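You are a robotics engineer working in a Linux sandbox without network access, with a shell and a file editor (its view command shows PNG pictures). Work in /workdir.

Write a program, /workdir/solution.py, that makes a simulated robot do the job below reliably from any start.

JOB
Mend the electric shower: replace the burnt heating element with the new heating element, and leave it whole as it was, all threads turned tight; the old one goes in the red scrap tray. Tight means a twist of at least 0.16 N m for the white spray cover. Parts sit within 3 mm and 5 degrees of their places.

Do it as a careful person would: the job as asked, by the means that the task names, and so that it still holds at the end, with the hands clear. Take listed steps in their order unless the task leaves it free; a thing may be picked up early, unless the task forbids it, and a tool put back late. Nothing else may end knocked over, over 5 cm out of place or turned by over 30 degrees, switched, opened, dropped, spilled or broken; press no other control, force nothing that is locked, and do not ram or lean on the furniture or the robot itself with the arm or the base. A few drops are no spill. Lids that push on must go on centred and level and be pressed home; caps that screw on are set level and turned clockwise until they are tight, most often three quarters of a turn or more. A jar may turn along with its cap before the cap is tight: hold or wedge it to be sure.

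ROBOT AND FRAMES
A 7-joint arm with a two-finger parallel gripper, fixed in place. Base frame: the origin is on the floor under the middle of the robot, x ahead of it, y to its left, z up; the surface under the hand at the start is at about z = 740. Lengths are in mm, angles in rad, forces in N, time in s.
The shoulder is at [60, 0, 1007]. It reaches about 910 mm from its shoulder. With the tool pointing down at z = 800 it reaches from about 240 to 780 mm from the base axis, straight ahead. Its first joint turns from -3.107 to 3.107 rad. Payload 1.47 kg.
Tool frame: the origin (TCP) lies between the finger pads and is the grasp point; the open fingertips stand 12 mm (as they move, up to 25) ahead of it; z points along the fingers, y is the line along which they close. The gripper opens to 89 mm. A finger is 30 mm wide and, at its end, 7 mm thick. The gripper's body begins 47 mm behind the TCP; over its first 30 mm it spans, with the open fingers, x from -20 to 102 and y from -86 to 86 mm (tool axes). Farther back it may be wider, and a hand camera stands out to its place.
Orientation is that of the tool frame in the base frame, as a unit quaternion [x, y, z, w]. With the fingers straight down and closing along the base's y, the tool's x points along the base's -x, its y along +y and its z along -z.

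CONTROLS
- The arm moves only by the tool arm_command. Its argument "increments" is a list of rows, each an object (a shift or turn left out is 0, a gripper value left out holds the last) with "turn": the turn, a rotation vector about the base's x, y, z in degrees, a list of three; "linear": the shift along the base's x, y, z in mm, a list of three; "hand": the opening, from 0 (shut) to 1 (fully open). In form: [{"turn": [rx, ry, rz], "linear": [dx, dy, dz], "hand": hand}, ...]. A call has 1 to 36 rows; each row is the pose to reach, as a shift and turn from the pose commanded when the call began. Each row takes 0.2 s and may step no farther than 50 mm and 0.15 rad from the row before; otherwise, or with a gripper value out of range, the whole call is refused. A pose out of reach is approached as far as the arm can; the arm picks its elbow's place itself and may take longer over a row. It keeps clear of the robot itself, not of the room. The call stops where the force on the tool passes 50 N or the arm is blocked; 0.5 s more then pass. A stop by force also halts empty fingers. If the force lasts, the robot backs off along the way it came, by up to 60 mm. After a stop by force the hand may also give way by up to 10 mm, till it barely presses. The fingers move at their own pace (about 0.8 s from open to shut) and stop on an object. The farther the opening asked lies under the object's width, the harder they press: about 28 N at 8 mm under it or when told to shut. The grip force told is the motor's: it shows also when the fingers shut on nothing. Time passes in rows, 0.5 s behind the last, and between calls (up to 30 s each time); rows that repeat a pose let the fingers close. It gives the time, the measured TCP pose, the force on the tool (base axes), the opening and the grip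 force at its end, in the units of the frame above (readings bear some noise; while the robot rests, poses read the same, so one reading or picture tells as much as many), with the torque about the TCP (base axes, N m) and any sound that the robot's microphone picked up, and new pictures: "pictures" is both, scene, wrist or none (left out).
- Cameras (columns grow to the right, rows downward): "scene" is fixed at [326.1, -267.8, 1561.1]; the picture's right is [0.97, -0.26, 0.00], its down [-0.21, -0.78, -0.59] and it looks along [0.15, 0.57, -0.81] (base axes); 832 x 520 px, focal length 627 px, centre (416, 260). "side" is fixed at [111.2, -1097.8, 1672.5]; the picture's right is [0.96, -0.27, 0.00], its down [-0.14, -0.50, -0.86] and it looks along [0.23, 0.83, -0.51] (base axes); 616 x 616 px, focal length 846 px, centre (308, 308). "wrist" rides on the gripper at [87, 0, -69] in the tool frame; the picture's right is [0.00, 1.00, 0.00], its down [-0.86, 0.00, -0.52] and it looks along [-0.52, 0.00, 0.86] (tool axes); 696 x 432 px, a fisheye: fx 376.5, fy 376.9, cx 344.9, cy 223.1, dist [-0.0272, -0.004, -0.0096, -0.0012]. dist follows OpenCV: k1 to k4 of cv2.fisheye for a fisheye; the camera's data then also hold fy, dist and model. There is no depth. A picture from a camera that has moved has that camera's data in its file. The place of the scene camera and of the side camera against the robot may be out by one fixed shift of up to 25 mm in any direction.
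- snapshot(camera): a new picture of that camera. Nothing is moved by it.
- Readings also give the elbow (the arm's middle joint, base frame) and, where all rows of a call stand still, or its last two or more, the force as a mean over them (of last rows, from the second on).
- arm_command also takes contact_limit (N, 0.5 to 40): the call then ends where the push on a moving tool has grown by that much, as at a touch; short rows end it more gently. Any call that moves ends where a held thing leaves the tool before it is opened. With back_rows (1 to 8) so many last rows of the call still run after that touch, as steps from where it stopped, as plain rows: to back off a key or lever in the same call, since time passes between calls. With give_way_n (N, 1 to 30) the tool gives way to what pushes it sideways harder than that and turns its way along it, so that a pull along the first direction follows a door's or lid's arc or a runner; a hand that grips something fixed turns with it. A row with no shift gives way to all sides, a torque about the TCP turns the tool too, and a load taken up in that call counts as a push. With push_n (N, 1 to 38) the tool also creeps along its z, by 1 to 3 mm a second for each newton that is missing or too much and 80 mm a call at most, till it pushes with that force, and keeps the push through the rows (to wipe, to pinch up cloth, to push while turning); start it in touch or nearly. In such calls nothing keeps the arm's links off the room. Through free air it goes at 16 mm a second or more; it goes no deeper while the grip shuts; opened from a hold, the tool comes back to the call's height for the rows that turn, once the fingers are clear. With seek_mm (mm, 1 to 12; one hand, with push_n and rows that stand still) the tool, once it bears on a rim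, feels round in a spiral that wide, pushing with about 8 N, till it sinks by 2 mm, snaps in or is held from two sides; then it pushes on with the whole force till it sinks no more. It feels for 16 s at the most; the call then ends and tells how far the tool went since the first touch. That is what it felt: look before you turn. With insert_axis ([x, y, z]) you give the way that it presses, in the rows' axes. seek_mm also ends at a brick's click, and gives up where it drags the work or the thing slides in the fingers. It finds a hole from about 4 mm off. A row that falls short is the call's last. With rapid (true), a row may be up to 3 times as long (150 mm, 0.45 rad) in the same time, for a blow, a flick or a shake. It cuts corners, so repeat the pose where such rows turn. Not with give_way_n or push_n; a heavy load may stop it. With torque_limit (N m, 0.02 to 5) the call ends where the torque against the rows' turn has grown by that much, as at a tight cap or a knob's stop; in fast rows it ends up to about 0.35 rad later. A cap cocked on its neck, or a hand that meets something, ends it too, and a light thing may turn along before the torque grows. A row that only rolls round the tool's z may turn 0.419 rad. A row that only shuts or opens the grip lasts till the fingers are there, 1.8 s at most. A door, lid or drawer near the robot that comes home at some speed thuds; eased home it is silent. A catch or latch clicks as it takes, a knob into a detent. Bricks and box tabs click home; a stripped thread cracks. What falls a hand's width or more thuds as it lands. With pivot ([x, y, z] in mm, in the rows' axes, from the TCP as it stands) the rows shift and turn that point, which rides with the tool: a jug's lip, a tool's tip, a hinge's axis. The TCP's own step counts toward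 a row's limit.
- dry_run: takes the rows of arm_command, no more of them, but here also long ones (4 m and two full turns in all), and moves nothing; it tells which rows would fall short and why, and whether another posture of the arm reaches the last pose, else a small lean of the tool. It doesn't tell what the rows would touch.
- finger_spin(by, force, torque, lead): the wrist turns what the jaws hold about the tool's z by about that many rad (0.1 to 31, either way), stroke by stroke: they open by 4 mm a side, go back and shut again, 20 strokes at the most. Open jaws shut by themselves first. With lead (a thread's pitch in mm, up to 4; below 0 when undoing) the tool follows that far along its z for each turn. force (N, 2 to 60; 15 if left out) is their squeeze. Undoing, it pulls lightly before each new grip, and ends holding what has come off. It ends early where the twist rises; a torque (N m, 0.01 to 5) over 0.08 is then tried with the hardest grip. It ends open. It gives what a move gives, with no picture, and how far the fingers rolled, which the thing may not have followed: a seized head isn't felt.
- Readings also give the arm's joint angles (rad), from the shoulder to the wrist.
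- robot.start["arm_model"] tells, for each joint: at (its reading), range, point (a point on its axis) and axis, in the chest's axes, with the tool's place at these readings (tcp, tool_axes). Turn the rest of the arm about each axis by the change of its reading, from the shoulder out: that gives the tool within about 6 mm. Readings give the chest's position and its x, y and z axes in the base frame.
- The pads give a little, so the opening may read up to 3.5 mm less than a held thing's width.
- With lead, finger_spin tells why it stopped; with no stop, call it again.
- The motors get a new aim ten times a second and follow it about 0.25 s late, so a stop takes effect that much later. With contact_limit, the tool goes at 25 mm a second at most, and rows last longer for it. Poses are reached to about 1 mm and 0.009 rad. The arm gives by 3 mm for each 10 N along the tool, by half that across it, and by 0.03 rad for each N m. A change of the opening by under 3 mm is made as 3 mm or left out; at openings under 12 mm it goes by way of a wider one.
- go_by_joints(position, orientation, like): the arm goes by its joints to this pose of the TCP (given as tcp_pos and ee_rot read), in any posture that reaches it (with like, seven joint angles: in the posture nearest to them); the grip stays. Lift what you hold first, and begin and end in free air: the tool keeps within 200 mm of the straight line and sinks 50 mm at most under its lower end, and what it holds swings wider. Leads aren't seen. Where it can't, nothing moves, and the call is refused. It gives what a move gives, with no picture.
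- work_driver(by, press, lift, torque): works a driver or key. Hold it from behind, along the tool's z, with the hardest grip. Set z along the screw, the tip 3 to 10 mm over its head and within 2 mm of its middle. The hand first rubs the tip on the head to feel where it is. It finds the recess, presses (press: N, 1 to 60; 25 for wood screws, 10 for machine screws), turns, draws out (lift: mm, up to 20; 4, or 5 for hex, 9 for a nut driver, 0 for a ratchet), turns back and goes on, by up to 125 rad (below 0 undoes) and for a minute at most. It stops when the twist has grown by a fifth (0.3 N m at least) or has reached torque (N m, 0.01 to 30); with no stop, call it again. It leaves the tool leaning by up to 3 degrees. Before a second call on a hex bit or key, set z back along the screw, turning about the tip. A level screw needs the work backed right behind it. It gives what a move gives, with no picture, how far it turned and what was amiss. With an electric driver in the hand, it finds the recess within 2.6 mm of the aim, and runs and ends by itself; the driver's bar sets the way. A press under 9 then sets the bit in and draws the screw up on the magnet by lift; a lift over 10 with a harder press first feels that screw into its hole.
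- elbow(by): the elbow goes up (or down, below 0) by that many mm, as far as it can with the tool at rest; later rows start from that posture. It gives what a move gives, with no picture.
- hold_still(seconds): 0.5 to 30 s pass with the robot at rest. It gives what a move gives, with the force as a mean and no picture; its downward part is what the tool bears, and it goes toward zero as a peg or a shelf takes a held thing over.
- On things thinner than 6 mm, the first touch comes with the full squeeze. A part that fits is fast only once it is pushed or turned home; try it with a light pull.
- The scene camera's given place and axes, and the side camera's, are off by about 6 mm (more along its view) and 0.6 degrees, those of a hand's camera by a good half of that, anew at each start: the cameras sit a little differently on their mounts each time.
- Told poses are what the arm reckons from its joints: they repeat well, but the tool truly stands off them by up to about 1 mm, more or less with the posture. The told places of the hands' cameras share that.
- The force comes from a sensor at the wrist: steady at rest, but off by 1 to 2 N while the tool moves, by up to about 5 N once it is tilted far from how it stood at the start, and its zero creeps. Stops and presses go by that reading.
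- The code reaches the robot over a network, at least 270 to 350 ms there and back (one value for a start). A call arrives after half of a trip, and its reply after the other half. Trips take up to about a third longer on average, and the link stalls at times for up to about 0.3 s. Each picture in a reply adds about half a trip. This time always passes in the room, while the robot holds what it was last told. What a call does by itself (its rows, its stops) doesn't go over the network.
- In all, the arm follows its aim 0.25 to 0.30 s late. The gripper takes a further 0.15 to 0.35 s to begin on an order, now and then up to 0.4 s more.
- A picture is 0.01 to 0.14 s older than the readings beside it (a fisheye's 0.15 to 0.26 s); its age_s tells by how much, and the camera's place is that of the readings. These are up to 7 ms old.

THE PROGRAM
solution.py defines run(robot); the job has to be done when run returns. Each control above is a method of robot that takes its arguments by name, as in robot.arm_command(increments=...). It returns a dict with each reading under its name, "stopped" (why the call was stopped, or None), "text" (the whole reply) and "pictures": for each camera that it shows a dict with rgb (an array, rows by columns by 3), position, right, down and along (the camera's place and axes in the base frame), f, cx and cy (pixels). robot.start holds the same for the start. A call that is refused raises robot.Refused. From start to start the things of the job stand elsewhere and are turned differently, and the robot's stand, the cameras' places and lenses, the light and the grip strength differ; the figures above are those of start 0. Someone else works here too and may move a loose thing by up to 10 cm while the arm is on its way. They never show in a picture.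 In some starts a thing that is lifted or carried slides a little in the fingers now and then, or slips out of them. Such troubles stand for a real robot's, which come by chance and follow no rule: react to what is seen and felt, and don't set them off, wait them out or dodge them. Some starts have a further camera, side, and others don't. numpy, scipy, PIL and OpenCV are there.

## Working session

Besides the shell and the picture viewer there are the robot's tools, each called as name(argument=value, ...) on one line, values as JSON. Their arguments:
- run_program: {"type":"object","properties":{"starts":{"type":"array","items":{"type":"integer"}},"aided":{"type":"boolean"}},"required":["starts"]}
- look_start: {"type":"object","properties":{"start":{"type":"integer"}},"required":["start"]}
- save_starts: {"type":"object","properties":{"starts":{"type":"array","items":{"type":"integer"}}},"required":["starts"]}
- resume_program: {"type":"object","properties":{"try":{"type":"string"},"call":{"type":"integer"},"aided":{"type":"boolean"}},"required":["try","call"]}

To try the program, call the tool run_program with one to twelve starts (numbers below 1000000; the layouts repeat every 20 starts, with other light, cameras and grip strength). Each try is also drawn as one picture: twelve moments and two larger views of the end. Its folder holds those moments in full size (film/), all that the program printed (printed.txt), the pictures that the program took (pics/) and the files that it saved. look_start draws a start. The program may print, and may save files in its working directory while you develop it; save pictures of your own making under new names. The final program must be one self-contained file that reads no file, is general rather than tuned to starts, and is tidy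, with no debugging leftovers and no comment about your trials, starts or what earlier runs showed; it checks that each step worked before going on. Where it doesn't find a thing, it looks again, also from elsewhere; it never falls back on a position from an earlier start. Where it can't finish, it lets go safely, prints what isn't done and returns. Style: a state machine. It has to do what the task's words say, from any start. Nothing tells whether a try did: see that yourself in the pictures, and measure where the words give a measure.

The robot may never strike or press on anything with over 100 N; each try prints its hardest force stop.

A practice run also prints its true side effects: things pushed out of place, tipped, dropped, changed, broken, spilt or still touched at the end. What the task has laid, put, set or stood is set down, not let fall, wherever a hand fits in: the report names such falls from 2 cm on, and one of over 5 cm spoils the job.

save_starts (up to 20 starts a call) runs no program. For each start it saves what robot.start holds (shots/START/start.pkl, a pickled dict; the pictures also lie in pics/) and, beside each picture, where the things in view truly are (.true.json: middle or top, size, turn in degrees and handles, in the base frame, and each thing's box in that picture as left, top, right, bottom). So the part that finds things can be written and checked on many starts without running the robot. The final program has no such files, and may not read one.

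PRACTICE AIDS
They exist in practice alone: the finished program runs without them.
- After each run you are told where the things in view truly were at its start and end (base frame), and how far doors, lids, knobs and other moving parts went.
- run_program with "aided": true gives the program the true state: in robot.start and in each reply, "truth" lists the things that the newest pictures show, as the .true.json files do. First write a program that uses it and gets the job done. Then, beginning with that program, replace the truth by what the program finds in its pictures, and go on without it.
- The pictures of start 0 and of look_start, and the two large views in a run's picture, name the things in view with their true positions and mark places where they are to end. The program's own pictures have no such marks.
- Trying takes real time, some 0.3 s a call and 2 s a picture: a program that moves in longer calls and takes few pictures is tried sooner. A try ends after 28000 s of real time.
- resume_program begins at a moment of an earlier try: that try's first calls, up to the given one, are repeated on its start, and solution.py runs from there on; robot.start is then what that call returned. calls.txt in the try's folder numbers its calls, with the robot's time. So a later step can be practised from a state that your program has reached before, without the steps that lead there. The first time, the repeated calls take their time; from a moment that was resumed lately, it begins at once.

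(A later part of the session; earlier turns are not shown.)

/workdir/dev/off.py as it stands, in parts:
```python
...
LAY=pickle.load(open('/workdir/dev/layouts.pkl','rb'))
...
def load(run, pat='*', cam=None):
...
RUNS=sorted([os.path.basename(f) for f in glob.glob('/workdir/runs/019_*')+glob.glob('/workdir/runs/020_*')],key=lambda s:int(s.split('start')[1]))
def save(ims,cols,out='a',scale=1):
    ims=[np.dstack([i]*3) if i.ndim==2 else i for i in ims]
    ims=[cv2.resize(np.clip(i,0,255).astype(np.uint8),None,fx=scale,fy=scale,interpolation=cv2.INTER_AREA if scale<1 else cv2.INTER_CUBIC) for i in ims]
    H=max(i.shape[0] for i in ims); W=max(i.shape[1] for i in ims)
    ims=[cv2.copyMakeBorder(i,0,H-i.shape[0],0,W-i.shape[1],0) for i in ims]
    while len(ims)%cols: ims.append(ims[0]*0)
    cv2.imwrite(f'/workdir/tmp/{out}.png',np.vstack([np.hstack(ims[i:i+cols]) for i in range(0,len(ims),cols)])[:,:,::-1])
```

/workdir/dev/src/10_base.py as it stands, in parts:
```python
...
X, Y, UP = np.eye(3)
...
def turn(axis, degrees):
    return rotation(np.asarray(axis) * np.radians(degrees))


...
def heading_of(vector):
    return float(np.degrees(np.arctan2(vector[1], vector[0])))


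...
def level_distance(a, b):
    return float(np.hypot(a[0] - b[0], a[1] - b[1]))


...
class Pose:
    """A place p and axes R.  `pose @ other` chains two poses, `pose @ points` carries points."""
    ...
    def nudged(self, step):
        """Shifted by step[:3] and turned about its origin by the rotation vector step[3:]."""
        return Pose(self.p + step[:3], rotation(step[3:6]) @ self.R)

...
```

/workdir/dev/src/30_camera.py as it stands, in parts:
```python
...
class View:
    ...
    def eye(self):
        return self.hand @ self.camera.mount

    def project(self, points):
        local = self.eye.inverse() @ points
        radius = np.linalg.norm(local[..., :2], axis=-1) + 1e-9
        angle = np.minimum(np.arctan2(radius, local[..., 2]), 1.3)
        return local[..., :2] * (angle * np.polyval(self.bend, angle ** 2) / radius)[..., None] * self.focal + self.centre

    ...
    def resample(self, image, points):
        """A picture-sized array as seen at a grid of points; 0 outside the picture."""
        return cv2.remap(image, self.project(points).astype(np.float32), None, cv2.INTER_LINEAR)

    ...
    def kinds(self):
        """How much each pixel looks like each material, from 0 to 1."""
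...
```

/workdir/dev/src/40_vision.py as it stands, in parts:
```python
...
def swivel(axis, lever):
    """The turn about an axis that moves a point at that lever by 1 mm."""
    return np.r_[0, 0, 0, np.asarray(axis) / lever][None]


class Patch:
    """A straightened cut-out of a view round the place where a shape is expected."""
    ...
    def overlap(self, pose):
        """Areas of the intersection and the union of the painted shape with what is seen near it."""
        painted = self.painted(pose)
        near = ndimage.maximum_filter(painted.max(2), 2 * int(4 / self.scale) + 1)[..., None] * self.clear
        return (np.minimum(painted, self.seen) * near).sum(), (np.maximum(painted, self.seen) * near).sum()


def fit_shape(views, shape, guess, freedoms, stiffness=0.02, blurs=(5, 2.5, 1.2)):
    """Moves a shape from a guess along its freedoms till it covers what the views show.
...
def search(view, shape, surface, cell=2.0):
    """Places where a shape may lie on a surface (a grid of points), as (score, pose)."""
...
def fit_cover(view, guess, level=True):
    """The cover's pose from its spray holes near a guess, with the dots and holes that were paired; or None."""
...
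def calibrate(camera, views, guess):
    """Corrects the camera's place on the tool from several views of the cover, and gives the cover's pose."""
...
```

```bash
cd /workdir/dev; cat g1.py; cat explib.py; cat e5.py; cat e6.py; python3 -c "
import pickle, numpy as np
L=pickle.load(open('layouts.pkl','rb'))
for s in sorted(L):
    print(s)
    for k,v in L[s].items(): print('   ',k,{a:b for a,b in v.items() if a not in('name','box')})
" | head -60
```

```text
def run(robot):
    global TAG
    arm=Arm(robot); cam=Camera(arm); K=arm.kinematics
    def go(goal,tag):
        global TAG
        q=K.posture(goal)
        if q is None: return
        e=K.follow(arm.joints,goal)
        if e is not None and np.abs(e-q).max()<0.6: arm.move(goal,rest=1); how='rows'
        else: arm.swing(goal,q); how='joints'
        TAG=tag; cam.look()
    for b in (-32,8,45):
        go(cam.aimed(K.shoulder*[1,1,0]+direction(b)*520+[0,0,740],500,b,31),'sweep')
    c=np.array(TRUTH['white spray cover']['centre'][:2]+[880.]); b=K.bearing(c)
    go(cam.aimed(c,270,b,31),'mid')
    for h,pitch,d in ((0,25,170),(0,0,150),(100,0,150),(-100,0,150),(-150,-5,160),(150,-5,160),(0,45,160)):
        g=cam.aimed(c,d,b+h,pitch); go(g,'cal')
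    arm.move(arm.aim.at_height(1060))
    for off in ([-130,170],[-130,-170],[-20,150]):
        t=np.r_[c[:2]+off,740]; go(cam.aimed(t,400,K.bearing(t),31),'map')
    e=np.array(TRUTH['new heating element']['centre']); b=K.bearing(e)
    go(cam.aimed(e,270,b,33),'el'); go(cam.aimed(e,260,b,55),'el')
import numpy as np, cv2, pickle
from scipy.spatial.transform import Rotation as Rot
np.set_printoptions(precision=2, suppress=True, linewidth=160)
R0 = np.diag([-1.0, 1.0, -1.0])
def rz(d): return Rot.from_euler('z', d, degrees=True).as_matrix()
def ry(d): return Rot.from_euler('y', d, degrees=True).as_matrix()
def rx(d): return Rot.from_euler('x', d, degrees=True).as_matrix()
def down(yaw=0.0, pitch=0.0):
    return rz(yaw) @ R0 @ ry(pitch)
class Arm:
    def __init__(s, robot):
        s.r = robot; s.n = 0; s.log=[]; s.take(robot.start); s.cp = s.p.copy(); s.cR = s.R.copy()
    def take(s, d):
        s.last = d
        s.p = np.array(d['tcp_pos'], float); s.R = Rot.from_quat(d['ee_rot']).as_matrix()
        return d
    def say(s, tag=''):
        d = s.last
        print('--', tag, 't', d['t'], 'p', s.p, 'err', s.p - s.cp, 'aerr', np.degrees(Rot.from_matrix(s.R @ s.cR.T).as_rotvec()), 'F', d.get('mean force', d['force']), 'T', d['wrist_torque'], 'op', d['opening'], 'gf', d['grasp_force'], 'q', d['joint angles'], 'STOP', d['stopped'], d.get('sound', ''))
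    def full(s, tag=''):
        print('--', tag, s.last['text'].replace('\n', ' | '))
    def go(s, p=None, R=None, hand=None, step=40., astep=0.14, hold=0, **kw):
        p = s.cp if p is None else np.array(p, float); R = s.cR if R is None else R
        while True:
            d = p - s.cp; w = Rot.from_matrix(R @ s.cR.T).as_rotvec()
            n = max(1, int(np.ceil(max(np.linalg.norm(d) / step, np.linalg.norm(w) / astep))))
            m = min(n, 36 - hold)
            rows = [dict(linear=(d * i / n).tolist(), turn=np.degrees(w * i / n).tolist()) for i in range(1, m + 1)]
            rows += [dict(rows[-1]) for _ in range(hold)]
            if hand is not None:
                for r in rows: r['hand'] = float(np.clip(hand / 89.0, 0, 1))
            o = s.take(s.r.arm_command(increments=rows, **kw))
            if o['stopped'] or any(k in kw for k in ('push_n', 'give_way_n')):
                s.cp = s.p.copy(); s.cR = s.R.copy(); return o
            s.cp = s.cp + d * m / n; s.cR = Rot.from_rotvec(w * m / n).as_matrix() @ s.cR
            if np.linalg.norm(s.cp - s.p) > 8 or Rot.from_matrix(s.cR @ s.R.T).magnitude() > 0.05:
                s.full('SHORT'); s.sync(); return o
            if m == n: return o
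    def sync(s): s.cp = s.p.copy(); s.cR = s.R.copy()
    def grip(s, w): return s.go(hand=w, hold=2)
    def snap(s, name, cam='wrist'):
        o = s.r.snapshot(camera=cam)
        pic = o['pictures'][cam]
        pickle.dump(dict(pic=pic, p=s.p, R=s.R, opening=s.last['opening'], truth=o.get('truth')), open(name + '.pkl', 'wb'))
        return o
def truth(d, name):
    for t in d.get('truth', []):
        if t['name'] == name: return t
def cam_pose(target, dist, yaw, tiltcam):
    """tool pose so that the wrist camera looks at target from dist, camera axis tilted by tiltcam from straight down"""
    R = down(yaw, 31.0 - tiltcam)
    a = R @ np.array([-0.515, 0, 0.857])
    return np.array(target) - a * dist - R @ np.array([87, 0, -69.]), R
class Kin:
    def __init__(s, start):
        m = start['arm_model']; A = np.array(start['chest axes'], float).T; o = np.array(start['chest position'], float)
        s.q0 = np.array(m['at']); s.lim = np.array(m['range'])
        s.pt = np.array(m['point']) @ A.T + o; s.ax = np.array(m['axis']) @ A.T; s.ax /= np.linalg.norm(s.ax, axis=1)[:, None]
        s.p0 = A @ m['tcp'] + o; s.R0 = A @ np.array(m['tool_axes']).T
    def fk(s, q):
        R = np.eye(3); t = np.zeros(3); pts = []; axs = []
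        for i in range(7):
            pts.append(R @ s.pt[i] + t); axs.append(R @ s.ax[i])
            Ri = Rot.from_rotvec(s.ax[i] * (q[i] - s.q0[i])).as_matrix()
            t = t + R @ (s.pt[i] - Ri @ s.pt[i]); R = R @ Ri
        return R @ s.p0 + t, R @ s.R0, np.array(pts), np.array(axs)
    def ik(s, p, R, q7, q3=0.):
        az = np.arctan2(p[1] - s.pt[0][1], p[0] - s.pt[0][0])
        q = np.array([az - q3, .4, q3, 1.7, 0, 1.2, q7]); free = [0, 1, 3, 4, 5, 6]
        for it in range(100):
            pp, RR, pts, axs = s.fk(q)
            e = np.r_[(p - pp) / 300, Rot.from_matrix(R @ RR.T).as_rotvec()]
            if np.linalg.norm(e) < 1e-4: return q
            J = np.c_[np.cross(axs, pp - pts) / 300, axs].T[:, free]
            dq = J.T @ np.linalg.solve(J @ J.T + 1e-3 * np.eye(6), e)
            q[free] += dq * min(1, .3 / np.abs(dq).max())
def joints(a, k, p, R, q7, q3=0., hand=None):
    q = k.ik(np.array(p, float), R, q7, q3)
    o = a.take(a.r.go_by_joints(position=list(map(float, p)), orientation=Rot.from_matrix(R).as_quat().tolist(), like=q.tolist()))
    a.cp = np.array(p, float); a.cR = R; print('like', q); return o
def frame(z, x):
    z=np.array(z,float); x=np.array(x,float); return np.c_[x,np.cross(z,x),z]
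def best(k,p,R):
    out=[]
    for q7 in (-2.2,0,2.2):
        q=k.ik(np.array(p,float),R,q7,0.)
        if q is not None and (q>k.lim[:,0]).all() and (q<k.lim[:,1]).all(): out.append((np.abs(q[[4,6]]).max(),q7))
    return min(out)[1]
def run(robot):
    a = Arm(robot)
    p0=a.cp.copy()
    for i,dx in enumerate([0,-1,-2,-3,-4]):
        a.go(p0+[dx,0,-4]); 
        o=a.go(p0+[dx,0,-13],contact_limit=2.5,step=3,hold=0); a.say(f'tap {dx}'); o=a.snap(f'tap{i}'); print(truth(o,'new heating element'))
        if a.p[2]<p0[2]-10: break
        a.go(a.cp+[0,0,3])
    for i in range(9):
        a.go(a.cp+[0,0,-1],hold=2); a.say('push'); o=a.snap(f'push{i}'); print(truth(o,'new heating element'))
        if a.last['mean force'][2]>20: break
def frame(z, x):
    z=np.array(z,float); x=np.array(x,float); return np.c_[x,np.cross(z,x),z]
def best(k,p,R):
    out=[]
    for q7 in (-2.2,0,2.2):
        q=k.ik(np.array(p,float),R,q7,0.)
        if q is not None and (q>k.lim[:,0]).all() and (q<k.lim[:,1]).all(): out.append((np.abs(q[[4,6]]).max(),q7))
    return min(out)[1]
def run(robot):
    a = Arm(robot); k=Kin(robot.start)
    def T(n,cam='wrist',name='x'):
        o=a.snap(name,cam); t=truth(o,n); print('   ',t and (t['centre'],t['yaw'],t['tilt'],t['foot_top_z']))
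    E='new heating element'
    a.go(a.cp+[0,0,6],hold=2); a.say('relax'); T(E)
    a.go(hand=45,hold=2); a.sync(); a.say('open'); T(E)
    a.go(a.cp-a.R[:,2]*40+[0,0,30]); T(E,name='rel')
    a.go(a.cp+[0,0,40])
    joints(a,k,[570,250,960],down(180),0.); a.say()
    a.go([570,250,900],hand=0,hold=2); T(E,name='top')
    a.go([570,250,880],contact_limit=2); a.say('touch'); T(E)
    for i in range(10):
        a.go(a.cp+[0,0,-1],hold=2); a.say('push'); T(E)
        if a.last['mean force'][2]>28: break
    a.go([570,250,960],hand=89); a.sync(); a.go([570,250,960]); T(E,name='seated')
    C='blue chamber cup'
    a.go([359,89,940]); T(C,name='cupabove')
    a.go([359,89,830],hand=75); a.go([359,89,795],contact_limit=8,hold=2); a.say('at cup'); T(C,name='cup0')
    a.go(hand=0,hold=2); a.say('grip'); T(C,name='cup1')
    a.go([359,89,945],hold=2); T(C,name='cup2'); a.go([570,250,945],hold=2); a.say(); T(C,name='cup3')
    a.go([570,250,885],hold=2,contact_limit=5); a.say(); T(C,name='cup4')
    a.go([570,250,860],contact_limit=3); a.say('touch'); T(C,name='cup5')
    for i in range(14):
        a.go(a.cp+[0,0,-1],hold=2); a.say('push'); T(C)
        if a.last['mean force'][2]>35: break
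0
    new heating element {'centre': [483.0, 226.0, 754.0], 'size': [26.0, 18.0, 54.0], 'yaw': -98.0, 'tilt': 105, 'foot_top_z': [738.0, 770.0]}
    white spray cover {'centre': [570.0, 150.0, 850.0], 'size': [113.0, 113.0, 95.0], 'yaw': -90.0, 'tilt': 0, 'foot_top_z': [802.0, 897.0]}
    red scrap tray {'top': [458.0, 16.0, 744.0], 'size': [124.0, 84.0], 'yaw': -60.0}
    element board {'centre': [510.0, 340.0, 749.0], 'size': [130.0, 50.0, 18.0], 'yaw': -90.0, 'tilt': 0, 'foot_top_z': [740.0, 758.0]}
1
    new heating element {'centre': [618.0, 488.0, 749.0], 'size': [26.0, 18.0, 54.0], 'yaw': 41.0, 'tilt': 90, 'foot_top_z': [740.0, 758.0]}
    white spray cover {'centre': [570.0, 350.0, 850.0], 'size': [113.0, 113.0, 95.0], 'yaw': -90.0, 'tilt': 0, 'foot_top_z': [802.0, 897.0]}
    red scrap tray {'top': [441.0, 206.0, 744.0], 'size': [124.0, 84.0], 'yaw': -123.0}
2
    new heating element {'centre': [470.0, 303.0, 749.0], 'size': [26.0, 18.0, 54.0], 'yaw': -178.0, 'tilt': 90, 'foot_top_z': [740.0, 758.0]}
    white spray cover {'centre': [570.0, 250.0, 850.0], 'size': [113.0, 113.0, 95.0], 'yaw': -90.0, 'tilt': 0, 'foot_top_z': [802.0, 897.0]}
    red scrap tray {'centre': [484.0, 68.0, 754.0], 'size': [130.0, 90.0, 28.0], 'yaw': -55.0, 'tilt': 0, 'foot_top_z': [740.0, 768.0]}
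3
    new heating element {'centre': [578.0, 621.0, 749.0], 'size': [26.0, 18.0, 54.0], 'yaw': 125.0, 'tilt': 90, 'foot_top_z': [740.0, 758.0]}
    white spray cover {'centre': [570.0, 400.0, 850.0], 'size': [113.0, 113.0, 95.0], 'yaw': -90.0, 'tilt': 0, 'foot_top_z': [802.0, 897.0]}
    red scrap tray {'top': [397.0, 313.0, 744.0], 'size': [124.0, 84.0], 'yaw': -105.0}
4
    new heating element {'centre': [449.0, -140.0, 749.0], 'size': [26.0, 18.0, 54.0], 'yaw': 102.0, 'tilt': 90, 'foot_top_z': [740.0, 758.0]}
    white spray cover {'centre': [570.0, -350.0, 850.0], 'size': [113.0, 113.0, 95.0], 'yaw': -90.0, 'tilt': 0, 'foot_top_z': [802.0, 897.0]}
    red scrap tray {'top': [448.0, -526.0, 744.0], 'size': [124.0, 84.0], 'yaw': -101.0}
    element board {'centre': [510.0, -160.0, 749.0], 'size': [130.0, 50.0, 18.0], 'yaw': -90.0, 'tilt': 0, 'foot_top_z': [740.0, 758.0]}
    leaflet {'centre': [763.0, -21.0, 873.0], 'size': [420.0, 193.0, 265.0], 'yaw': -96.0, 'tilt': 0, 'foot_top_z': [740.0, 1005.0]}
5
    new heating element {'centre': [432.0, 463.0, 749.0], 'size': [26.0, 18.0, 54.0], 'yaw': 164.0, 'tilt': 90, 'foot_top_z': [740.0, 758.0]}
    white spray cover {'centre': [570.0, 250.0, 850.0], 'size': [113.0, 113.0, 95.0], 'yaw': -90.0, 'tilt': 0, 'foot_top_z': [802.0, 897.0]}
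    red scrap tray {'top': [531.0, -6.0, 744.0], 'size': [124.0, 84.0], 'yaw': -58.0}
6
    new heating element {'centre': [434.0, 400.0, 749.0], 'size': [26.0, 18.0, 54.0], 'yaw': -102.0, 'tilt': 90, 'foot_top_z': [740.0, 758.0]}
    white spray cover {'centre': [570.0, 250.0, 850.0], 'size': [113.0, 113.0, 95.0], 'yaw': -90.0, 'tilt': 0, 'foot_top_z': [802.0, 897.0]}
    red scrap tray {'centre': [527.0, 59.0, 754.0], 'size': [130.0, 90.0, 28.0], 'yaw': -125.0, 'tilt': 0, 'foot_top_z': [740.0, 768.0]}
7
    new heating element {'centre': [618.0, 399.0, 749.0], 'size': [26.0, 18.0, 54.0], 'yaw': 88.0, 'tilt': 90, 'foot_top_z': [738.0, 760.0]}
    white spray cover {'centre': [570.0, 300.0, 850.0], 'size': [113.0, 113.0, 95.0], 'yaw': -90.0, 'tilt': 0, 'foot_top_z': [802.0, 897.0]}
    red scrap tray {'centre': [559.0, 86.0, 754.0], 'size': [130.0, 90.0, 28.0], 'yaw': -123.0, 'tilt': 0, 'foot_top_z': [740.0, 768.0]}
8
    new heating element {'centre': [472.0, 357.0, 749.0], 'size': [26.0, 18.0, 54.0], 'yaw': 151.0, 'tilt': 90, 'foot_top_z': [740.0, 758.0]}
    white spray cover {'centre': [570.0, 350.0, 850.0], 'size': [113.0, 113.0, 95.0], 'yaw': -90.0, 'tilt': 0, 'foot_top_z': [802.0, 897.0]}
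    red scrap tray {'top': [593.0, 170.0, 744.0], 'size': [124.0, 84.0], 'yaw': -79.0}
9
    new heating element {'centre': [541.0, 152.0, 749.0], 'size': [26.0, 18.0, 54.0], 'yaw': 85.0, 'tilt': 90, 'foot_top_z': [738.0, 760.0]}
    white spray cover {'centre': [570.0, 50.0, 850.0], 'size': [113.0, 113.0, 95.0], 'yaw': -90.0, 'tilt': 0, 'foot_top_z': [802.0, 897.0]}
    red scrap tray {'top': [626.0, -150.0, 744.0], 'size': [124.0, 84.0], 'yaw': -75.0}
    element board {'centre': [510.0, 240.0, 749.0], 'size': [130.0, 50.0, 18.0], 'yaw': -90.0, 'tilt': 0, 'foot_top_z': [740.0, 758.0]}
10
    new heating element {'centre': [525.0, 455.0, 749.0], 'size': [26.0, 18.0, 54.0], 'yaw': -87.0, 'tilt': 90, 'foot_top_z': [740.0, 758.0]}
    white spray cover {'centre': [570.0, 350.0, 850.0], 'size': [113.0, 113.0, 95.0], 'yaw': -90.0, 'tilt': 0, 'foot_top_z': [802.0, 897.0]}
    red scrap tray {'centre': [402.0, 239.0, 754.0], 'size': [130.0, 90.0, 28.0], 'yaw': -116.0, 'tilt': 0, 'foot_top_z': [740.0, 768.0]}
11
    new heating element {'centre': [444.0, 453.0, 749.0], 'size': [26.0, 18.0, 54.0], 'yaw': 71.0, 'tilt': 90, 'foot_top_z': [740.0, 758.0]}
    white spray cover {'centre': [570.0, 300.0, 850.0], 'size': [113.0, 113.0, 95.0], 'yaw': -90.0, 'tilt': 0, 'foot_top_z': [802.0, 897.0]}
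    red scrap tray {'top': [461.0, 107.0, 744.0], 'size': [124.0, 84.0], 'yaw': -122.0}
12
    new heating element {'centre': [599.0, 438.0, 749.0], 'size': [26.0, 18.0, 54.0], 'yaw': -119.0, 'tilt': 90, 'foot_top_z': [740.0, 758.0]}
    white spray cover {'centre': [570.0, 250.0, 850.0], 'size': [113.0, 113.0, 95.0], 'yaw': -90.0, 'tilt': 0, 'foot_top_z': [802.0, 897.0]}
    red scrap tray {'centre': [417.0, 95.0, 754.0], 'size': [130.0, 90.0, 28.0], 'yaw': -122.0, 'tilt': 0, 'foot_top_z': [740.0, 768.0]}
13
    new heating element {'centre': [604.0, 521.0, 749.0], 'size': [26.0, 18.0, 54.0], 'yaw': -71.0, 'tilt': 90, 'foot_top_z': [740.0, 758.0]}
    white spray cover {'centre': [570.0, 350.0, 850.0], 'size': [113.0, 113.0, 95.0], 'yaw': -90.0, 'tilt': 0, 'foot_top_z': [802.0, 897.0]}
    red scrap tray {'top': [419.0, 161.0, 744.0], 'size': [124.0, 84.0], 'yaw': -111.0}Exception ignored on flushing sys.stdout:
BrokenPipeError: [Errno 32] Broken pipe
```

View /workdir/start0/pics/000_scene.png

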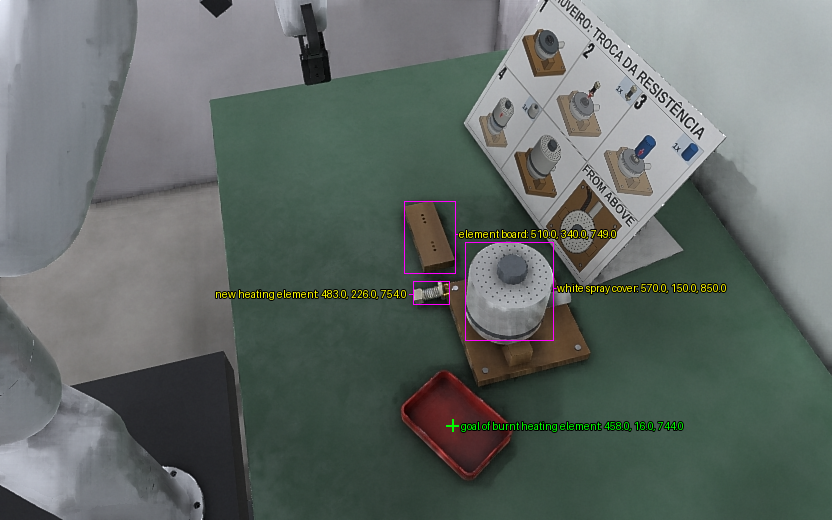

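```bash
cd /workdir/dev; cat > c4.py <<'EOF'
from off import *
gx,gy=np.meshgrid(np.arange(150,950,2.),np.arange(-800,900,2.),indexing='ij'); S=np.dstack([gx,gy,0*gx+740])
LEVEL=lambda lever: np.vstack([SLIDE,swivel(UP,lever)])
for r in RUNS:
    s=int(r.split('start')[1]); V=load(r); L=LAY[s]; t0=time.time(); c=np.array(L['white spray cover']['centre'])
    cam=V[0].camera; cal=[v for v in V if v.name.endswith('cal')]
    P=calibrate(cam,cal,fit_cover(V[3],Pose(np.r_[c[:2],879]))[0])
    tz=P.p[2]-COVER_SEAT; S[...,2]=tz
    T={}
    for v in V: T.update(v.truth)
    maps=[v for v in V if v.name.endswith(('map','sweep'))]
    print(s,len(V),[v.name[4:] for v in V[11:]])
    # base
    foot=np.r_[P.p[:2],tz]
    pats=[Patch(v,BASE,foot) for v in maps]
    sc=[(np.divide(*np.sum([p.overlap(Pose(foot,turn(UP,h))) for p in pats],axis=0)),h) for h in BASE.headings]
    sc.sort(reverse=True)
    B,q=fit_shape(maps,BASE,Pose(foot,turn(UP,sc[0][1])),swivel(UP,100))
    print('  base',np.round(sc[:4],2).tolist(),round(heading_of(B.R[:,0]),2),round(q,2),round(time.time()-t0,1))
    for shape,name in ((TRAY,'red scrap tray'),(BOARD,'element board'),(ELEMENT,'new heating element')):
        t0=time.time()
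        C=sorted([x for v in maps for x in search(v,shape,S)],key=lambda x:-x[0]); t1=time.time()-t0
        t=T.get(name) or L.get(name); 
        tc=np.array(t.get('centre',t.get('top'))) if t else np.array([510,c[1]+190,749])
        good=[round(a,2) for a,p in C if level_distance(p.p,tc)<20]; bad=[(round(a,2),p.p[:2].tolist()) for a,p in C if level_distance(p.p,tc)>=20][:3]
        g=[p for a,p in C if level_distance(p.p,tc)<20]
        print('  ',name,good,bad,round(t1,1))
        if g:
            t0=time.time(); F,q=fit_shape(maps,shape,g[0],LEVEL(shape.radius))
            h=heading_of(-F.R[:,2]) if shape is ELEMENT else heading_of(F.R[:,0])
            print('      fit',F.p-tc,round(h,1),t and t['yaw'],round(q,2),round(time.time()-t0,1))
EOF
python3 c4.py
```

```text
0 13 ['map', 'map']
  base [[0.79, 0.0], [0.75, 354.0], [0.75, 6.0], [0.71, 348.0]] 0.07 0.79 1.2
   red scrap tray [0.95] [] 1.2
      fit [ 1.31 -4.69 -0.18] 121.6 -60.0 0.91 0.1
   element board [0.98, 0.97, 0.96, 0.92, 0.63] [(0.68, [616.0, 214.0]), (0.67, [572.0, 214.0]), (0.66, [614.0, 214.0])] 1.6
      fit [ 1.43 -1.06 -0.18] 90.5 -90.0 0.91 0.1
   new heating element [0.78, 0.77, 0.77, 0.68] [(0.54, [738.0, 186.0]), (0.53, [740.0, 188.0]), (0.53, [736.0, 188.0])] 2.5
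      fit [ 1.18 -2.33 -5.18] -9.9 -98.0 0.64 0.1
1 16 ['map', 'map', 'map', 'el', 'el']
  base [[0.78, 0.0], [0.75, 6.0], [0.75, 354.0], [0.7, 12.0]] -0.11 0.78 1.1
   red scrap tray [0.98, 0.94, 0.82] [] 1.3
      fit [ 2.84 -3.33  0.63] 57.4 -123.0 0.91 0.2
   element board [0.98, 0.97, 0.96, 0.87, 0.82] [(0.69, [538.0, -800.0]), (0.69, [538.0, -798.0]), (0.69, [538.0, -796.0])] 1.7
      fit [ 1.89 -0.01  0.63] 90.8 -90.0 0.9 0.1
   new heating element [0.71, 0.7, 0.69, 0.33] [(0.6, [864.0, 168.0]), (0.56, [756.0, 220.0]), (0.55, [756.0, 224.0])] 3.0
      fit [3.18 2.27 0.63] 133.0 41.0 0.64 0.1
2 15 ['map', 'map', 'map', 'el']
  base [[0.84, 0.0], [0.77, 6.0], [0.77, 354.0], [0.73, 12.0]] 0.1 0.84 1.1
   red scrap tray [0.93, 0.93] [] 1.4
      fit [ 0.75 -1.1   0.54] 125.1 -55.0 0.94 0.2
   element board [0.98, 0.98, 0.95, 0.9, 0.87] [(0.71, [948.0, 202.0]), (0.67, [570.0, 312.0]), (0.67, [612.0, 312.0])] 1.8
      fit [ 1.02 -0.56  0.54] 90.1 -90.0 0.93 0.1
   new heating element [0.79, 0.73, 0.69, 0.68, 0.67, 0.6] [(0.63, [250.0, -448.0]), (0.55, [270.0, -402.0]), (0.53, [810.0, 196.0])] 3.1
      fit [ 0.58 -0.62  0.54] -87.8 -178.0 0.77 0.1
3 16 ['map', 'map', 'map', 'el', 'el']
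  base [[0.84, 0.0], [0.78, 354.0], [0.78, 6.0], [0.73, 348.0]] -0.11 0.84 1.2
   red scrap tray [0.92, 0.9] [(0.6, [416.0, 348.0]), (0.6, [418.0, 348.0]), (0.6, [418.0, 350.0])] 1.4
      fit [ 1.08 -1.85 -0.26] 75.3 -105.0 0.93 0.1
   element board [0.97, 0.96, 0.95, 0.86, 0.72] [(0.68, [572.0, 462.0]), (0.66, [610.0, 338.0]), (0.65, [570.0, 462.0])] 1.8
      fit [ 0.79 -0.17 -0.26] 90.4 -90.0 0.92 0.1
   new heating element [0.72, 0.72, 0.72, 0.66] [(0.56, [666.0, 386.0]), (0.56, [774.0, 304.0]), (0.56, [656.0, 332.0])] 3.1
      fit [ 0.22  1.64 -0.26] -144.5 125.0 0.73 0.1
4 14 ['map', 'map', 'map']
  base [[0.82, 0.0], [0.76, 354.0], [0.76, 6.0], [0.71, 348.0]] -0.16 0.82 1.1
   red scrap tray [0.97, 0.89, 0.82, 0.81, 0.8] [] 1.4
      fit [ 2.66 -3.1   0.47] 79.3 -101.0 0.92 0.1
   element board [0.97, 0.96, 0.95, 0.63] [(0.68, [612.0, -288.0]), (0.67, [572.0, -290.0]), (0.66, [568.0, -412.0])] 1.9
      fit [ 1.86 -0.99  0.47] 90.4 -90.0 0.94 0.1
   new heating element [0.73, 0.7, 0.69] [(0.59, [732.0, -292.0]), (0.57, [890.0, 144.0]), (0.56, [670.0, -222.0])] 3.0
      fit [ 0.59 -1.1   0.47] -167.5 102.0 0.78 0.1
5 15 ['map', 'map', 'map', 'el']
  base [[0.82, 0.0], [0.78, 6.0], [0.76, 354.0], [0.73, 12.0]] 0.57 0.82 1.2
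   red scrap tray [0.98, 0.97, 0.52] [] 1.4
      fit [0.34 0.61 0.26] 121.1 -58.0 0.94 0.1
   element board [0.98, 0.97, 0.97, 0.86, 0.84] [(0.68, [570.0, 312.0]), (0.66, [566.0, 312.0]), (0.66, [608.0, 314.0])] 1.7
      fit [1.05 1.17 0.26] 89.7 -90.0 0.93 0.1
   new heating element [0.8, 0.77, 0.75, 0.72, 0.66] [(0.54, [182.0, 334.0]), (0.54, [720.0, 318.0]), (0.53, [426.0, 898.0])] 2.9
      fit [0.5  2.23 0.26] -105.7 164.0 0.75 0.1
7 15 ['map', 'map', 'map', 'el']
  base [[0.78, 0.0], [0.76, 6.0], [0.74, 354.0], [0.73, 12.0]] 1.5 0.78 1.2
   red scrap tray [0.95, 0.93, 0.78, 0.72] [(0.41, [568.0, 116.0]), (0.41, [568.0, 118.0]), (0.41, [570.0, 114.0])] 1.4
      fit [-0.88  0.74  0.51] 56.0 -123.0 0.89 0.1
   element board [0.97, 0.96, 0.96, 0.87, 0.84] [(0.66, [610.0, 236.0]), (0.65, [568.0, 364.0]), (0.64, [614.0, 240.0])] 1.8
      fit [0.26 1.7  0.51] 88.9 -90.0 0.9 0.1
   new heating element [0.73, 0.72, 0.65, 0.33] [(0.54, [178.0, 388.0]), (0.53, [766.0, 386.0]), (0.53, [664.0, 318.0])] 3.1
      fit [-3.05  0.05  0.51] 176.4 88.0 0.62 0.1
8 15 ['map', 'map', 'map', 'el']
  base [[0.79, 0.0], [0.76, 6.0], [0.74, 354.0], [0.71, 12.0]] 0.63 0.79 1.2
   red scrap tray [0.95, 0.92, 0.92, 0.71, 0.69] [] 1.4
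      fit [-1.31  0.32 -0.97] 100.6 -79.0 0.86 0.2
   element board [0.98, 0.97, 0.94, 0.85, 0.83] [(0.89, [524.0, -800.0]), (0.68, [606.0, 412.0]), (0.68, [568.0, 412.0])] 1.8
      fit [ 0.49  0.43 -0.97] 89.2 -90.0 0.9 0.1
   new heating element [0.78, 0.71, 0.7, 0.69, 0.69, 0.63] [(0.54, [784.0, 406.0]), (0.53, [748.0, 512.0]), (0.53, [794.0, 614.0])] 3.1
      fit [-2.44  0.14 -0.97] -118.8 151.0 0.65 0.1
9 14 ['map', 'map', 'el']
  base [[0.8, 0.0], [0.75, 6.0], [0.75, 354.0], [0.7, 348.0]] 0.08 0.8 1.0
   red scrap tray [0.89, 0.89, 0.87, 0.86, 0.82, 0.75] [] 1.4
      fit [ 2.85 -1.5   0.5 ] 106.0 -75.0 0.86 0.2
   element board [0.98, 0.97, 0.97, 0.92, 0.87, 0.83] [(0.69, [606.0, -18.0]), (0.66, [612.0, 112.0]), (0.65, [568.0, -12.0])] 1.8
      fit [ 0.8  -1.61  0.5 ] 90.3 -90.0 0.91 0.1
   new heating element [0.78, 0.73, 0.68, 0.66, 0.5] [(0.57, [922.0, 680.0]), (0.55, [760.0, 342.0]), (0.54, [688.0, 408.0])] 3.0
      fit [1.7  0.23 0.5 ] 176.0 85.0 0.64 0.1
10 15 ['map', 'map', 'map', 'el']
  base [[0.78, 0.0], [0.75, 6.0], [0.73, 354.0], [0.71, 12.0]] 0.76 0.78 1.2
   red scrap tray [0.97, 0.96, 0.52] [(0.5, [416.0, 278.0]), (0.5, [418.0, 274.0]), (0.5, [418.0, 276.0])] 1.4
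      fit [-1.16  1.62 -0.82] 63.6 -116.0 0.92 0.2
   element board [0.98, 0.97, 0.97, 0.85, 0.84] [(0.88, [522.0, -800.0]), (0.68, [568.0, 412.0]), (0.67, [610.0, 286.0])] 1.8
      fit [ 0.43  1.13 -0.82] 88.6 -90.0 0.9 0.1
   new heating element [0.75, 0.71, 0.57, 0.52, 0.37, 0.31] [(0.63, [164.0, 230.0]), (0.6, [644.0, 274.0]), (0.55, [732.0, 430.0])] 3.1
      fit [-0.84  1.26 -0.82] 2.8 -87.0 0.63 0.1
12 16 ['map', 'map', 'map', 'el', 'el']
  base [[0.84, 0.0], [0.78, 6.0], [0.77, 354.0], [0.73, 12.0]] 0.5 0.84 1.1
   red scrap tray [0.96, 0.94] [(0.43, [400.0, 112.0])] 1.5
      fit [-0.15 -0.5  -0.32] 57.5 -122.0 0.93 0.1
   element board [0.98, 0.97, 0.96, 0.87, 0.85] [(0.68, [570.0, 312.0]), (0.67, [610.0, 314.0]), (0.66, [948.0, 226.0])] 1.8
      fit [-0.58 -0.2  -0.32] 90.2 -90.0 0.94 0.1
   new heating element [0.75, 0.74, 0.73, 0.7, 0.7] [(0.58, [186.0, 522.0]), (0.53, [802.0, 218.0]), (0.52, [564.0, 894.0])] 3.0
      fit [-0.18  1.51 -0.32] -28.4 -119.0 0.78 0.1
13 16 ['map', 'map', 'map', 'el', 'el']
  base [[0.81, 0.0], [0.76, 6.0], [0.76, 354.0], [0.72, 12.0]] 0.39 0.81 1.2
   red scrap tray [0.98, 0.93, 0.89] [] 1.3
      fit [ 1.35 -0.98  0.09] 69.7 -111.0 0.93 0.1
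   element board [0.98, 0.97, 0.96, 0.86, 0.83] [(0.79, [534.0, -800.0]), (0.79, [534.0, -798.0]), (0.68, [572.0, 412.0])] 1.8
      fit [1.1  0.55 0.09] 90.2 -90.0 0.93 0.1
   new heating element [0.7, 0.63, 0.59, 0.45] [(0.64, [174.0, 222.0]), (0.56, [736.0, 254.0]), (0.56, [652.0, 272.0])] 2.9
      fit [2.08 1.79 0.09] 20.4 -71.0 0.73 0.1
15 15 ['map', 'map', 'map', 'el']
  base [[0.81, 0.0], [0.76, 6.0], [0.76, 354.0], [0.72, 12.0]] -0.03 0.81 1.2
   red scrap tray [0.95, 0.95, 0.56, 0.44] [] 1.4
      fit [ 1.54 -1.53  0.12] 81.2 -99.0 0.92 0.1
   element board [0.97, 0.97, 0.96, 0.89, 0.85] [(0.71, [948.0, 356.0]), (0.68, [614.0, 364.0]), (0.67, [614.0, 362.0])] 1.7
      fit [ 1.04 -0.29  0.12] 90.3 -90.0 0.91 0.1
   new heating element [0.77, 0.75, 0.73, 0.65, 0.65, 0.47] [(0.59, [626.0, -342.0]), (0.55, [792.0, 482.0]), (0.54, [186.0, 376.0])] 3.0
      fit [ 1.49 -0.54  0.12] 71.2 -19.0 0.71 0.1
16 15 ['map', 'map', 'map', 'el']
  base [[0.78, 0.0], [0.74, 354.0], [0.74, 6.0], [0.71, 348.0]] -0.04 0.78 1.1
   red scrap tray [0.97, 0.96] [] 1.4
      fit [ 3.07 -3.18  1.22] 61.8 -119.0 0.9 0.2
   element board [0.98, 0.98, 0.96, 0.91, 0.88] [(0.68, [574.0, 310.0]), (0.68, [616.0, 314.0]), (0.67, [572.0, 314.0])] 1.7
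      fit [ 2.14 -1.21  1.22] 90.8 -90.0 0.89 0.1
   new heating element [0.8, 0.79, 0.78, 0.74, 0.74] [(0.55, [188.0, 498.0]), (0.53, [784.0, 334.0]), (0.52, [174.0, 346.0])] 2.9
      fit [ 2.84 -1.99  1.22] -16.7 -108.0 0.68 0.1
```

```bash
cd /workdir/dev; cat > c5.py <<'EOF'
from off import *
ringidx=np.concatenate([[i]*r[2] for i,r in enumerate(RINGS)])
def ring_of(h): return np.abs(np.hypot(h[:,0],h[:,1])[:,None]-[30,38,46]).argmin(1)
for r in RUNS:
    s=int(r.split('start')[1]); V=load(r); L=LAY[s]; c=np.array(L['white spray cover']['centre'])
    cam=V[0].camera; told=cam.mount
    g=fit_cover(V[3],Pose(np.r_[c[:2],879]))[0]
    cal=[v for v in V if v.name.endswith('cal')]
    P=calibrate(cam,cal,g)
    S=[]
    for v in V:
        f=fit_cover(v,P)
        if f and len(f[1])>30:
            pose,px,h=f
            if pose.R[:,0]@P.R[:,0]<0: h=h*[-1,-1,1]
            S.append((v,px,h,v.focal.copy(),v.centre.copy()))
    for mode in range(3):
        def err(x):
            cam.mount=told.nudged(x[4:10]); C=P.nudged(np.r_[x[:3],0,0,x[3]]); out=[]
            for v,px,h,f0,c0 in S:
                k=ring_of(h); hh=h.copy()
                v.focal=f0; v.centre=c0
                if mode>=1:
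                    hh[:,:2]*=(1+x[10:13][k]/np.array([30,38,46])[k])[:,None]; hh[:,2]+=np.r_[x[13:15],0][k]
                if mode>=2: v.focal=f0*(1+x[15]/100); v.centre=c0+x[16:18]
                out.append((v.project(C@hh)-px).ravel())
            return np.concatenate(out+[x[4:7]/10,x[7:10]/.02,x[10:]*1e-3])
        f=least_squares(err,np.zeros(18),loss='soft_l1',f_scale=.5,x_scale='jac'); e=err(f.x)
        print(s,mode,len(S),'rms',round(e.std(),2),'P',P.p+f.x[:3]-np.r_[c[:2],0],'fix',f.x[4:10]*[1,1,1,57.3,57.3,57.3],f.x[10:] if mode else '')
    print('     views',[(v.name,int(np.linalg.norm(v.eye.p-P.p)),len(px)) for v,px,*_ in S if 'cal' not in v.name])
EOF
python3 c5.py
```

```text
0 0 10 rms 0.3 P [  0.09  -0.52 878.8 ] fix [-4.21  0.47  3.5  -0.66  0.01  0.2 ] 
0 1 10 rms 0.3 P [  0.09  -0.52 878.82] fix [-4.22  0.46  3.53 -0.66  0.    0.19] [-0.05 -0.   -0.01 -0.09 -0.02  0.    0.    0.  ]
0 2 10 rms 0.3 P [  0.09  -0.52 878.83] fix [-4.21  0.47  3.59 -0.68  0.45  0.07] [-0.05 -0.   -0.01 -0.11 -0.03 -0.02  0.55 -3.01]
     views [('003_mid', 265, 66), ('011_map', 333, 42), ('012_map', 297, 38)]
1 0 9 rms 0.54 P [  0.66   0.35 879.63] fix [-3.29  1.71 -0.03 -0.08 -0.06 -0.14] 
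1 1 9 rms 0.54 P [  0.66   0.35 879.67] fix [-3.09  1.87 -0.46 -0.03 -0.04 -0.12] [ 0.06  0.13  0.15 -0.09 -0.03  0.    0.    0.  ]
1 2 9 rms 0.53 P [  0.65   0.35 879.7 ] fix [-3.49  1.95  0.2   0.02 -0.02 -0.09] [-0.    0.05  0.06 -0.1  -0.03 -0.29 -0.2  -0.16]
     views [('003_mid', 268, 66), ('011_map', 333, 50)]
2 0 9 rms 0.31 P [  0.13  -0.11 879.55] fix [ 2.11 -0.8  -1.65 -0.06  0.23  0.46] 
2 1 9 rms 0.3 P [  0.13  -0.11 879.55] fix [ 2.09 -0.8  -1.63 -0.06  0.23  0.45] [-0.07 -0.01  0.01 -0.07  0.01  0.    0.    0.  ]
2 2 9 rms 0.3 P [  0.13  -0.12 879.53] fix [ 2.43 -0.87 -2.27  0.06  0.22  0.51] [-0.06  0.    0.02 -0.05  0.02  0.41 -1.05  0.19]
     views [('003_mid', 273, 46), ('014_el', 185, 63)]
3 0 8 rms 0.28 P [ -0.25  -0.17 878.7 ] fix [-2.27  2.07  2.67 -0.24  0.02 -0.3 ] 
3 1 8 rms 0.27 P [ -0.25  -0.16 878.73] fix [-3.    2.06  3.92 -0.24  0.01 -0.3 ] [-0.32 -0.35 -0.42 -0.1  -0.02  0.    0.    0.  ]
3 2 8 rms 0.27 P [ -0.25  -0.17 878.75] fix [-2.98  2.04  3.96  0.07  0.49 -0.08] [-0.24 -0.25 -0.3  -0.13 -0.04 -0.28 -2.56 -3.22]
     views [('003_mid', 265, 64)]
4 0 10 rms 0.72 P [  0.36  -0.02 879.44] fix [-2.8   0.71  0.51 -0.4   0.09  0.09] 
4 1 10 rms 0.72 P [  0.36  -0.02 879.47] fix [-2.81  0.71  0.53 -0.4   0.09  0.09] [-0.05 -0.    0.   -0.11 -0.03  0.    0.    0.  ]
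4 2 10 rms 0.72 P [  0.36  -0.02 879.47] fix [-2.92  0.76  0.5  -0.22  0.52  0.22] [-0.06 -0.01 -0.01 -0.11 -0.03 -0.01 -1.32 -2.51]
     views [('003_mid', 268, 66), ('012_map', 336, 32), ('013_map', 300, 54)]
5 0 11 rms 0.35 P [  0.29  -0.06 879.31] fix [-2.42 -5.19 -4.92  0.    0.05 -0.22] 
5 1 11 rms 0.35 P [  0.29  -0.06 879.32] fix [-2.38 -5.18 -4.97  0.01  0.04 -0.22] [-0.01  0.03  0.03 -0.04 -0.    0.    0.    0.  ]
5 2 11 rms 0.32 P [  0.29  -0.06 879.34] fix [-2.35 -4.94 -4.74  1.11  0.19  0.38] [-0.03  0.01  0.01 -0.06 -0.01 -0.07 -7.61 -1.31]
     views [('003_mid', 273, 66), ('011_map', 342, 50), ('012_map', 339, 43), ('013_map', 305, 36)]
7 0 10 rms 0.39 P [ -0.09  -0.07 879.51] fix [-3.28 -0.77 -4.38  0.36  0.27 -0.  ] 
7 1 10 rms 0.39 P [ -0.09  -0.07 879.53] fix [-3.24 -0.76 -4.43  0.36  0.26 -0.  ] [-0.01  0.03  0.02 -0.03 -0.04  0.    0.    0.  ]
7 2 10 rms 0.38 P [ -0.09  -0.08 879.53] fix [-3.41 -0.86 -4.22 -0.21  0.17 -0.31] [-0.03  0.   -0.01 -0.03 -0.03 -0.08  3.97  0.71]
     views [('003_mid', 272, 66), ('011_map', 339, 61), ('012_map', 340, 39)]
8 0 12 rms 0.36 P [  0.15  -1.   877.84] fix [ 5.4  -4.36  2.53  0.54  0.07 -0.39] 
8 1 12 rms 0.35 P [  0.15  -1.   877.87] fix [ 5.46 -4.34  2.43  0.55  0.07 -0.38] [-0.02  0.04  0.06 -0.05  0.    0.    0.    0.  ]
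8 2 12 rms 0.33 P [  0.14  -0.99 877.9 ] fix [ 5.19 -4.31  2.78  0.13 -0.41 -0.56] [-0.05  0.01  0.02 -0.04  0.01 -0.18  2.92  3.2 ]
     views [('003_mid', 272, 65), ('011_map', 343, 41), ('012_map', 332, 31), ('013_map', 307, 37), ('014_el', 175, 60)]
9 0 11 rms 0.27 P [  0.1   -0.12 879.37] fix [ 0.12 -0.62  1.28  0.01 -0.31 -0.25] 
9 1 11 rms 0.27 P [  0.1   -0.12 879.36] fix [ 0.1  -0.62  1.31  0.01 -0.31 -0.25] [-0.06 -0.01 -0.   -0.03  0.01  0.    0.    0.  ]
9 2 11 rms 0.27 P [  0.09  -0.11 879.43] fix [-0.03 -0.59  1.53  0.03 -0.43 -0.23] [-0.07 -0.03 -0.02 -0.03  0.01 -0.13 -0.13  0.75]
     views [('003_mid', 268, 65), ('010_map', 336, 48), ('011_map', 335, 45), ('012_map', 300, 50), ('013_el', 174, 63)]
10 0 11 rms 0.41 P [ -0.05  -1.11 878.14] fix [-2.33 -2.17  4.04  0.15 -0.21  0.33] 
10 1 11 rms 0.41 P [ -0.05  -1.11 878.15] fix [-2.27 -2.13  3.94  0.16 -0.21  0.33] [-0.01  0.05  0.06 -0.03 -0.01  0.    0.    0.  ]
10 2 11 rms 0.4 P [ -0.05  -1.1  878.17] fix [-2.52 -2.    4.26  0.02 -0.09  0.2 ] [-0.02  0.04  0.05 -0.04 -0.01 -0.23  1.51 -0.66]
     views [('003_mid', 267, 66), ('011_map', 337, 57), ('013_map', 300, 31), ('014_el', 177, 43)]
12 0 8 rms 0.29 P [ -0.55   0.09 878.65] fix [ 0.61  2.05 -1.92  0.59  0.03  0.31] 
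12 1 8 rms 0.29 P [ -0.54   0.09 878.68] fix [-0.08  2.04 -0.75  0.59  0.02  0.31] [-0.3  -0.31 -0.38 -0.09 -0.03  0.    0.    0.  ]
12 2 8 rms 0.28 P [ -0.55   0.09 878.72] fix [-0.06  2.07 -0.7   0.27  0.53  0.12] [-0.13 -0.09 -0.11 -0.12 -0.04 -0.59  2.46 -3.37]
     views [('003_mid', 271, 49)]
13 0 10 rms 0.37 P [ -0.08  -0.07 879.06] fix [-3.14 -1.44  2.67 -0.11 -0.22  0.37] 
13 1 10 rms 0.37 P [ -0.08  -0.08 879.07] fix [-3.27 -1.54  3.02 -0.14 -0.25  0.34] [-0.12 -0.09 -0.11 -0.09  0.    0.    0.    0.  ]
13 2 10 rms 0.36 P [ -0.08  -0.08 879.04] fix [-2.77 -1.61  2.21 -0.48 -0.22  0.11] [-0.03  0.01  0.01 -0.08  0.01  0.33  2.52 -0.21]
     views [('003_mid', 267, 66), ('011_map', 336, 46), ('013_map', 299, 33)]
15 0 12 rms 0.41 P [ -0.1    0.1  878.97] fix [ 1.04 -1.01  1.32  0.1  -0.22  0.  ] 
15 1 12 rms 0.4 P [ -0.09   0.1  879.  ] fix [ 1.11 -0.98  1.18  0.1  -0.21  0.01] [-0.    0.06  0.08 -0.07 -0.    0.    0.    0.  ]
15 2 12 rms 0.38 P [ -0.1    0.1  879.04] fix [ 0.82 -0.89  1.63 -0.26 -0.85 -0.1 ] [-0.03  0.03  0.05 -0.06  0.01 -0.26  2.58  4.09]
     views [('003_mid', 270, 65), ('011_map', 337, 47), ('012_map', 335, 33), ('013_map', 301, 39), ('014_el', 173, 55)]
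16 0 13 rms 0.39 P [  0.29  -0.27 880.12] fix [-4.17 -4.5   0.89  0.24 -0.04 -0.58] 
16 1 13 rms 0.38 P [  0.29  -0.27 880.13] fix [-4.06 -4.45  0.77  0.26 -0.05 -0.58] [ 0.02  0.07  0.08 -0.04  0.01  0.    0.    0.  ]
16 2 13 rms 0.36 P [  0.29  -0.26 880.14] fix [-4.13 -4.59  0.56 -0.58 -0.01 -1.03] [ 0.04  0.09  0.11 -0.03  0.01  0.01  5.85  0.16]
     views [('002_sweep', 404, 37), ('003_mid', 266, 66), ('011_map', 337, 62), ('012_map', 334, 46), ('013_map', 299, 38), ('014_el', 219, 49)]
```

```bash
cd /workdir/dev; cat > c6.py <<'EOF'
from off import *
gx,gy=np.meshgrid(np.arange(100,1000,4.),np.arange(-900,1000,4.),indexing='ij'); S=np.dstack([gx,gy,0*gx+740])
ims=[]
for r in RUNS[:12]:
    s=int(r.split('start')[1]); V=load(r); L=LAY[s]
    bare=np.zeros(gx.shape); seen=np.zeros(gx.shape)
    for v in V:
        if v.name.endswith('el'): continue
        cl=v.resample(v.clear,S); t=v.resample(v.kinds['table'],S)*cl
        bare=np.maximum(bare,t); seen=np.maximum(seen,cl)
    im=np.dstack([(seen>.5)*(bare<.6)*255,(bare>=.6)*160,(seen<.5)*100]).astype(np.uint8)
    im=np.ascontiguousarray(im[::-1,::-1]); cv2.putText(im,str(s),(5,20),0,.6,(255,255,255),2); ims.append(im)
save(ims,3)
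EOF
python3 c6.py
```

```text
(no output)
```

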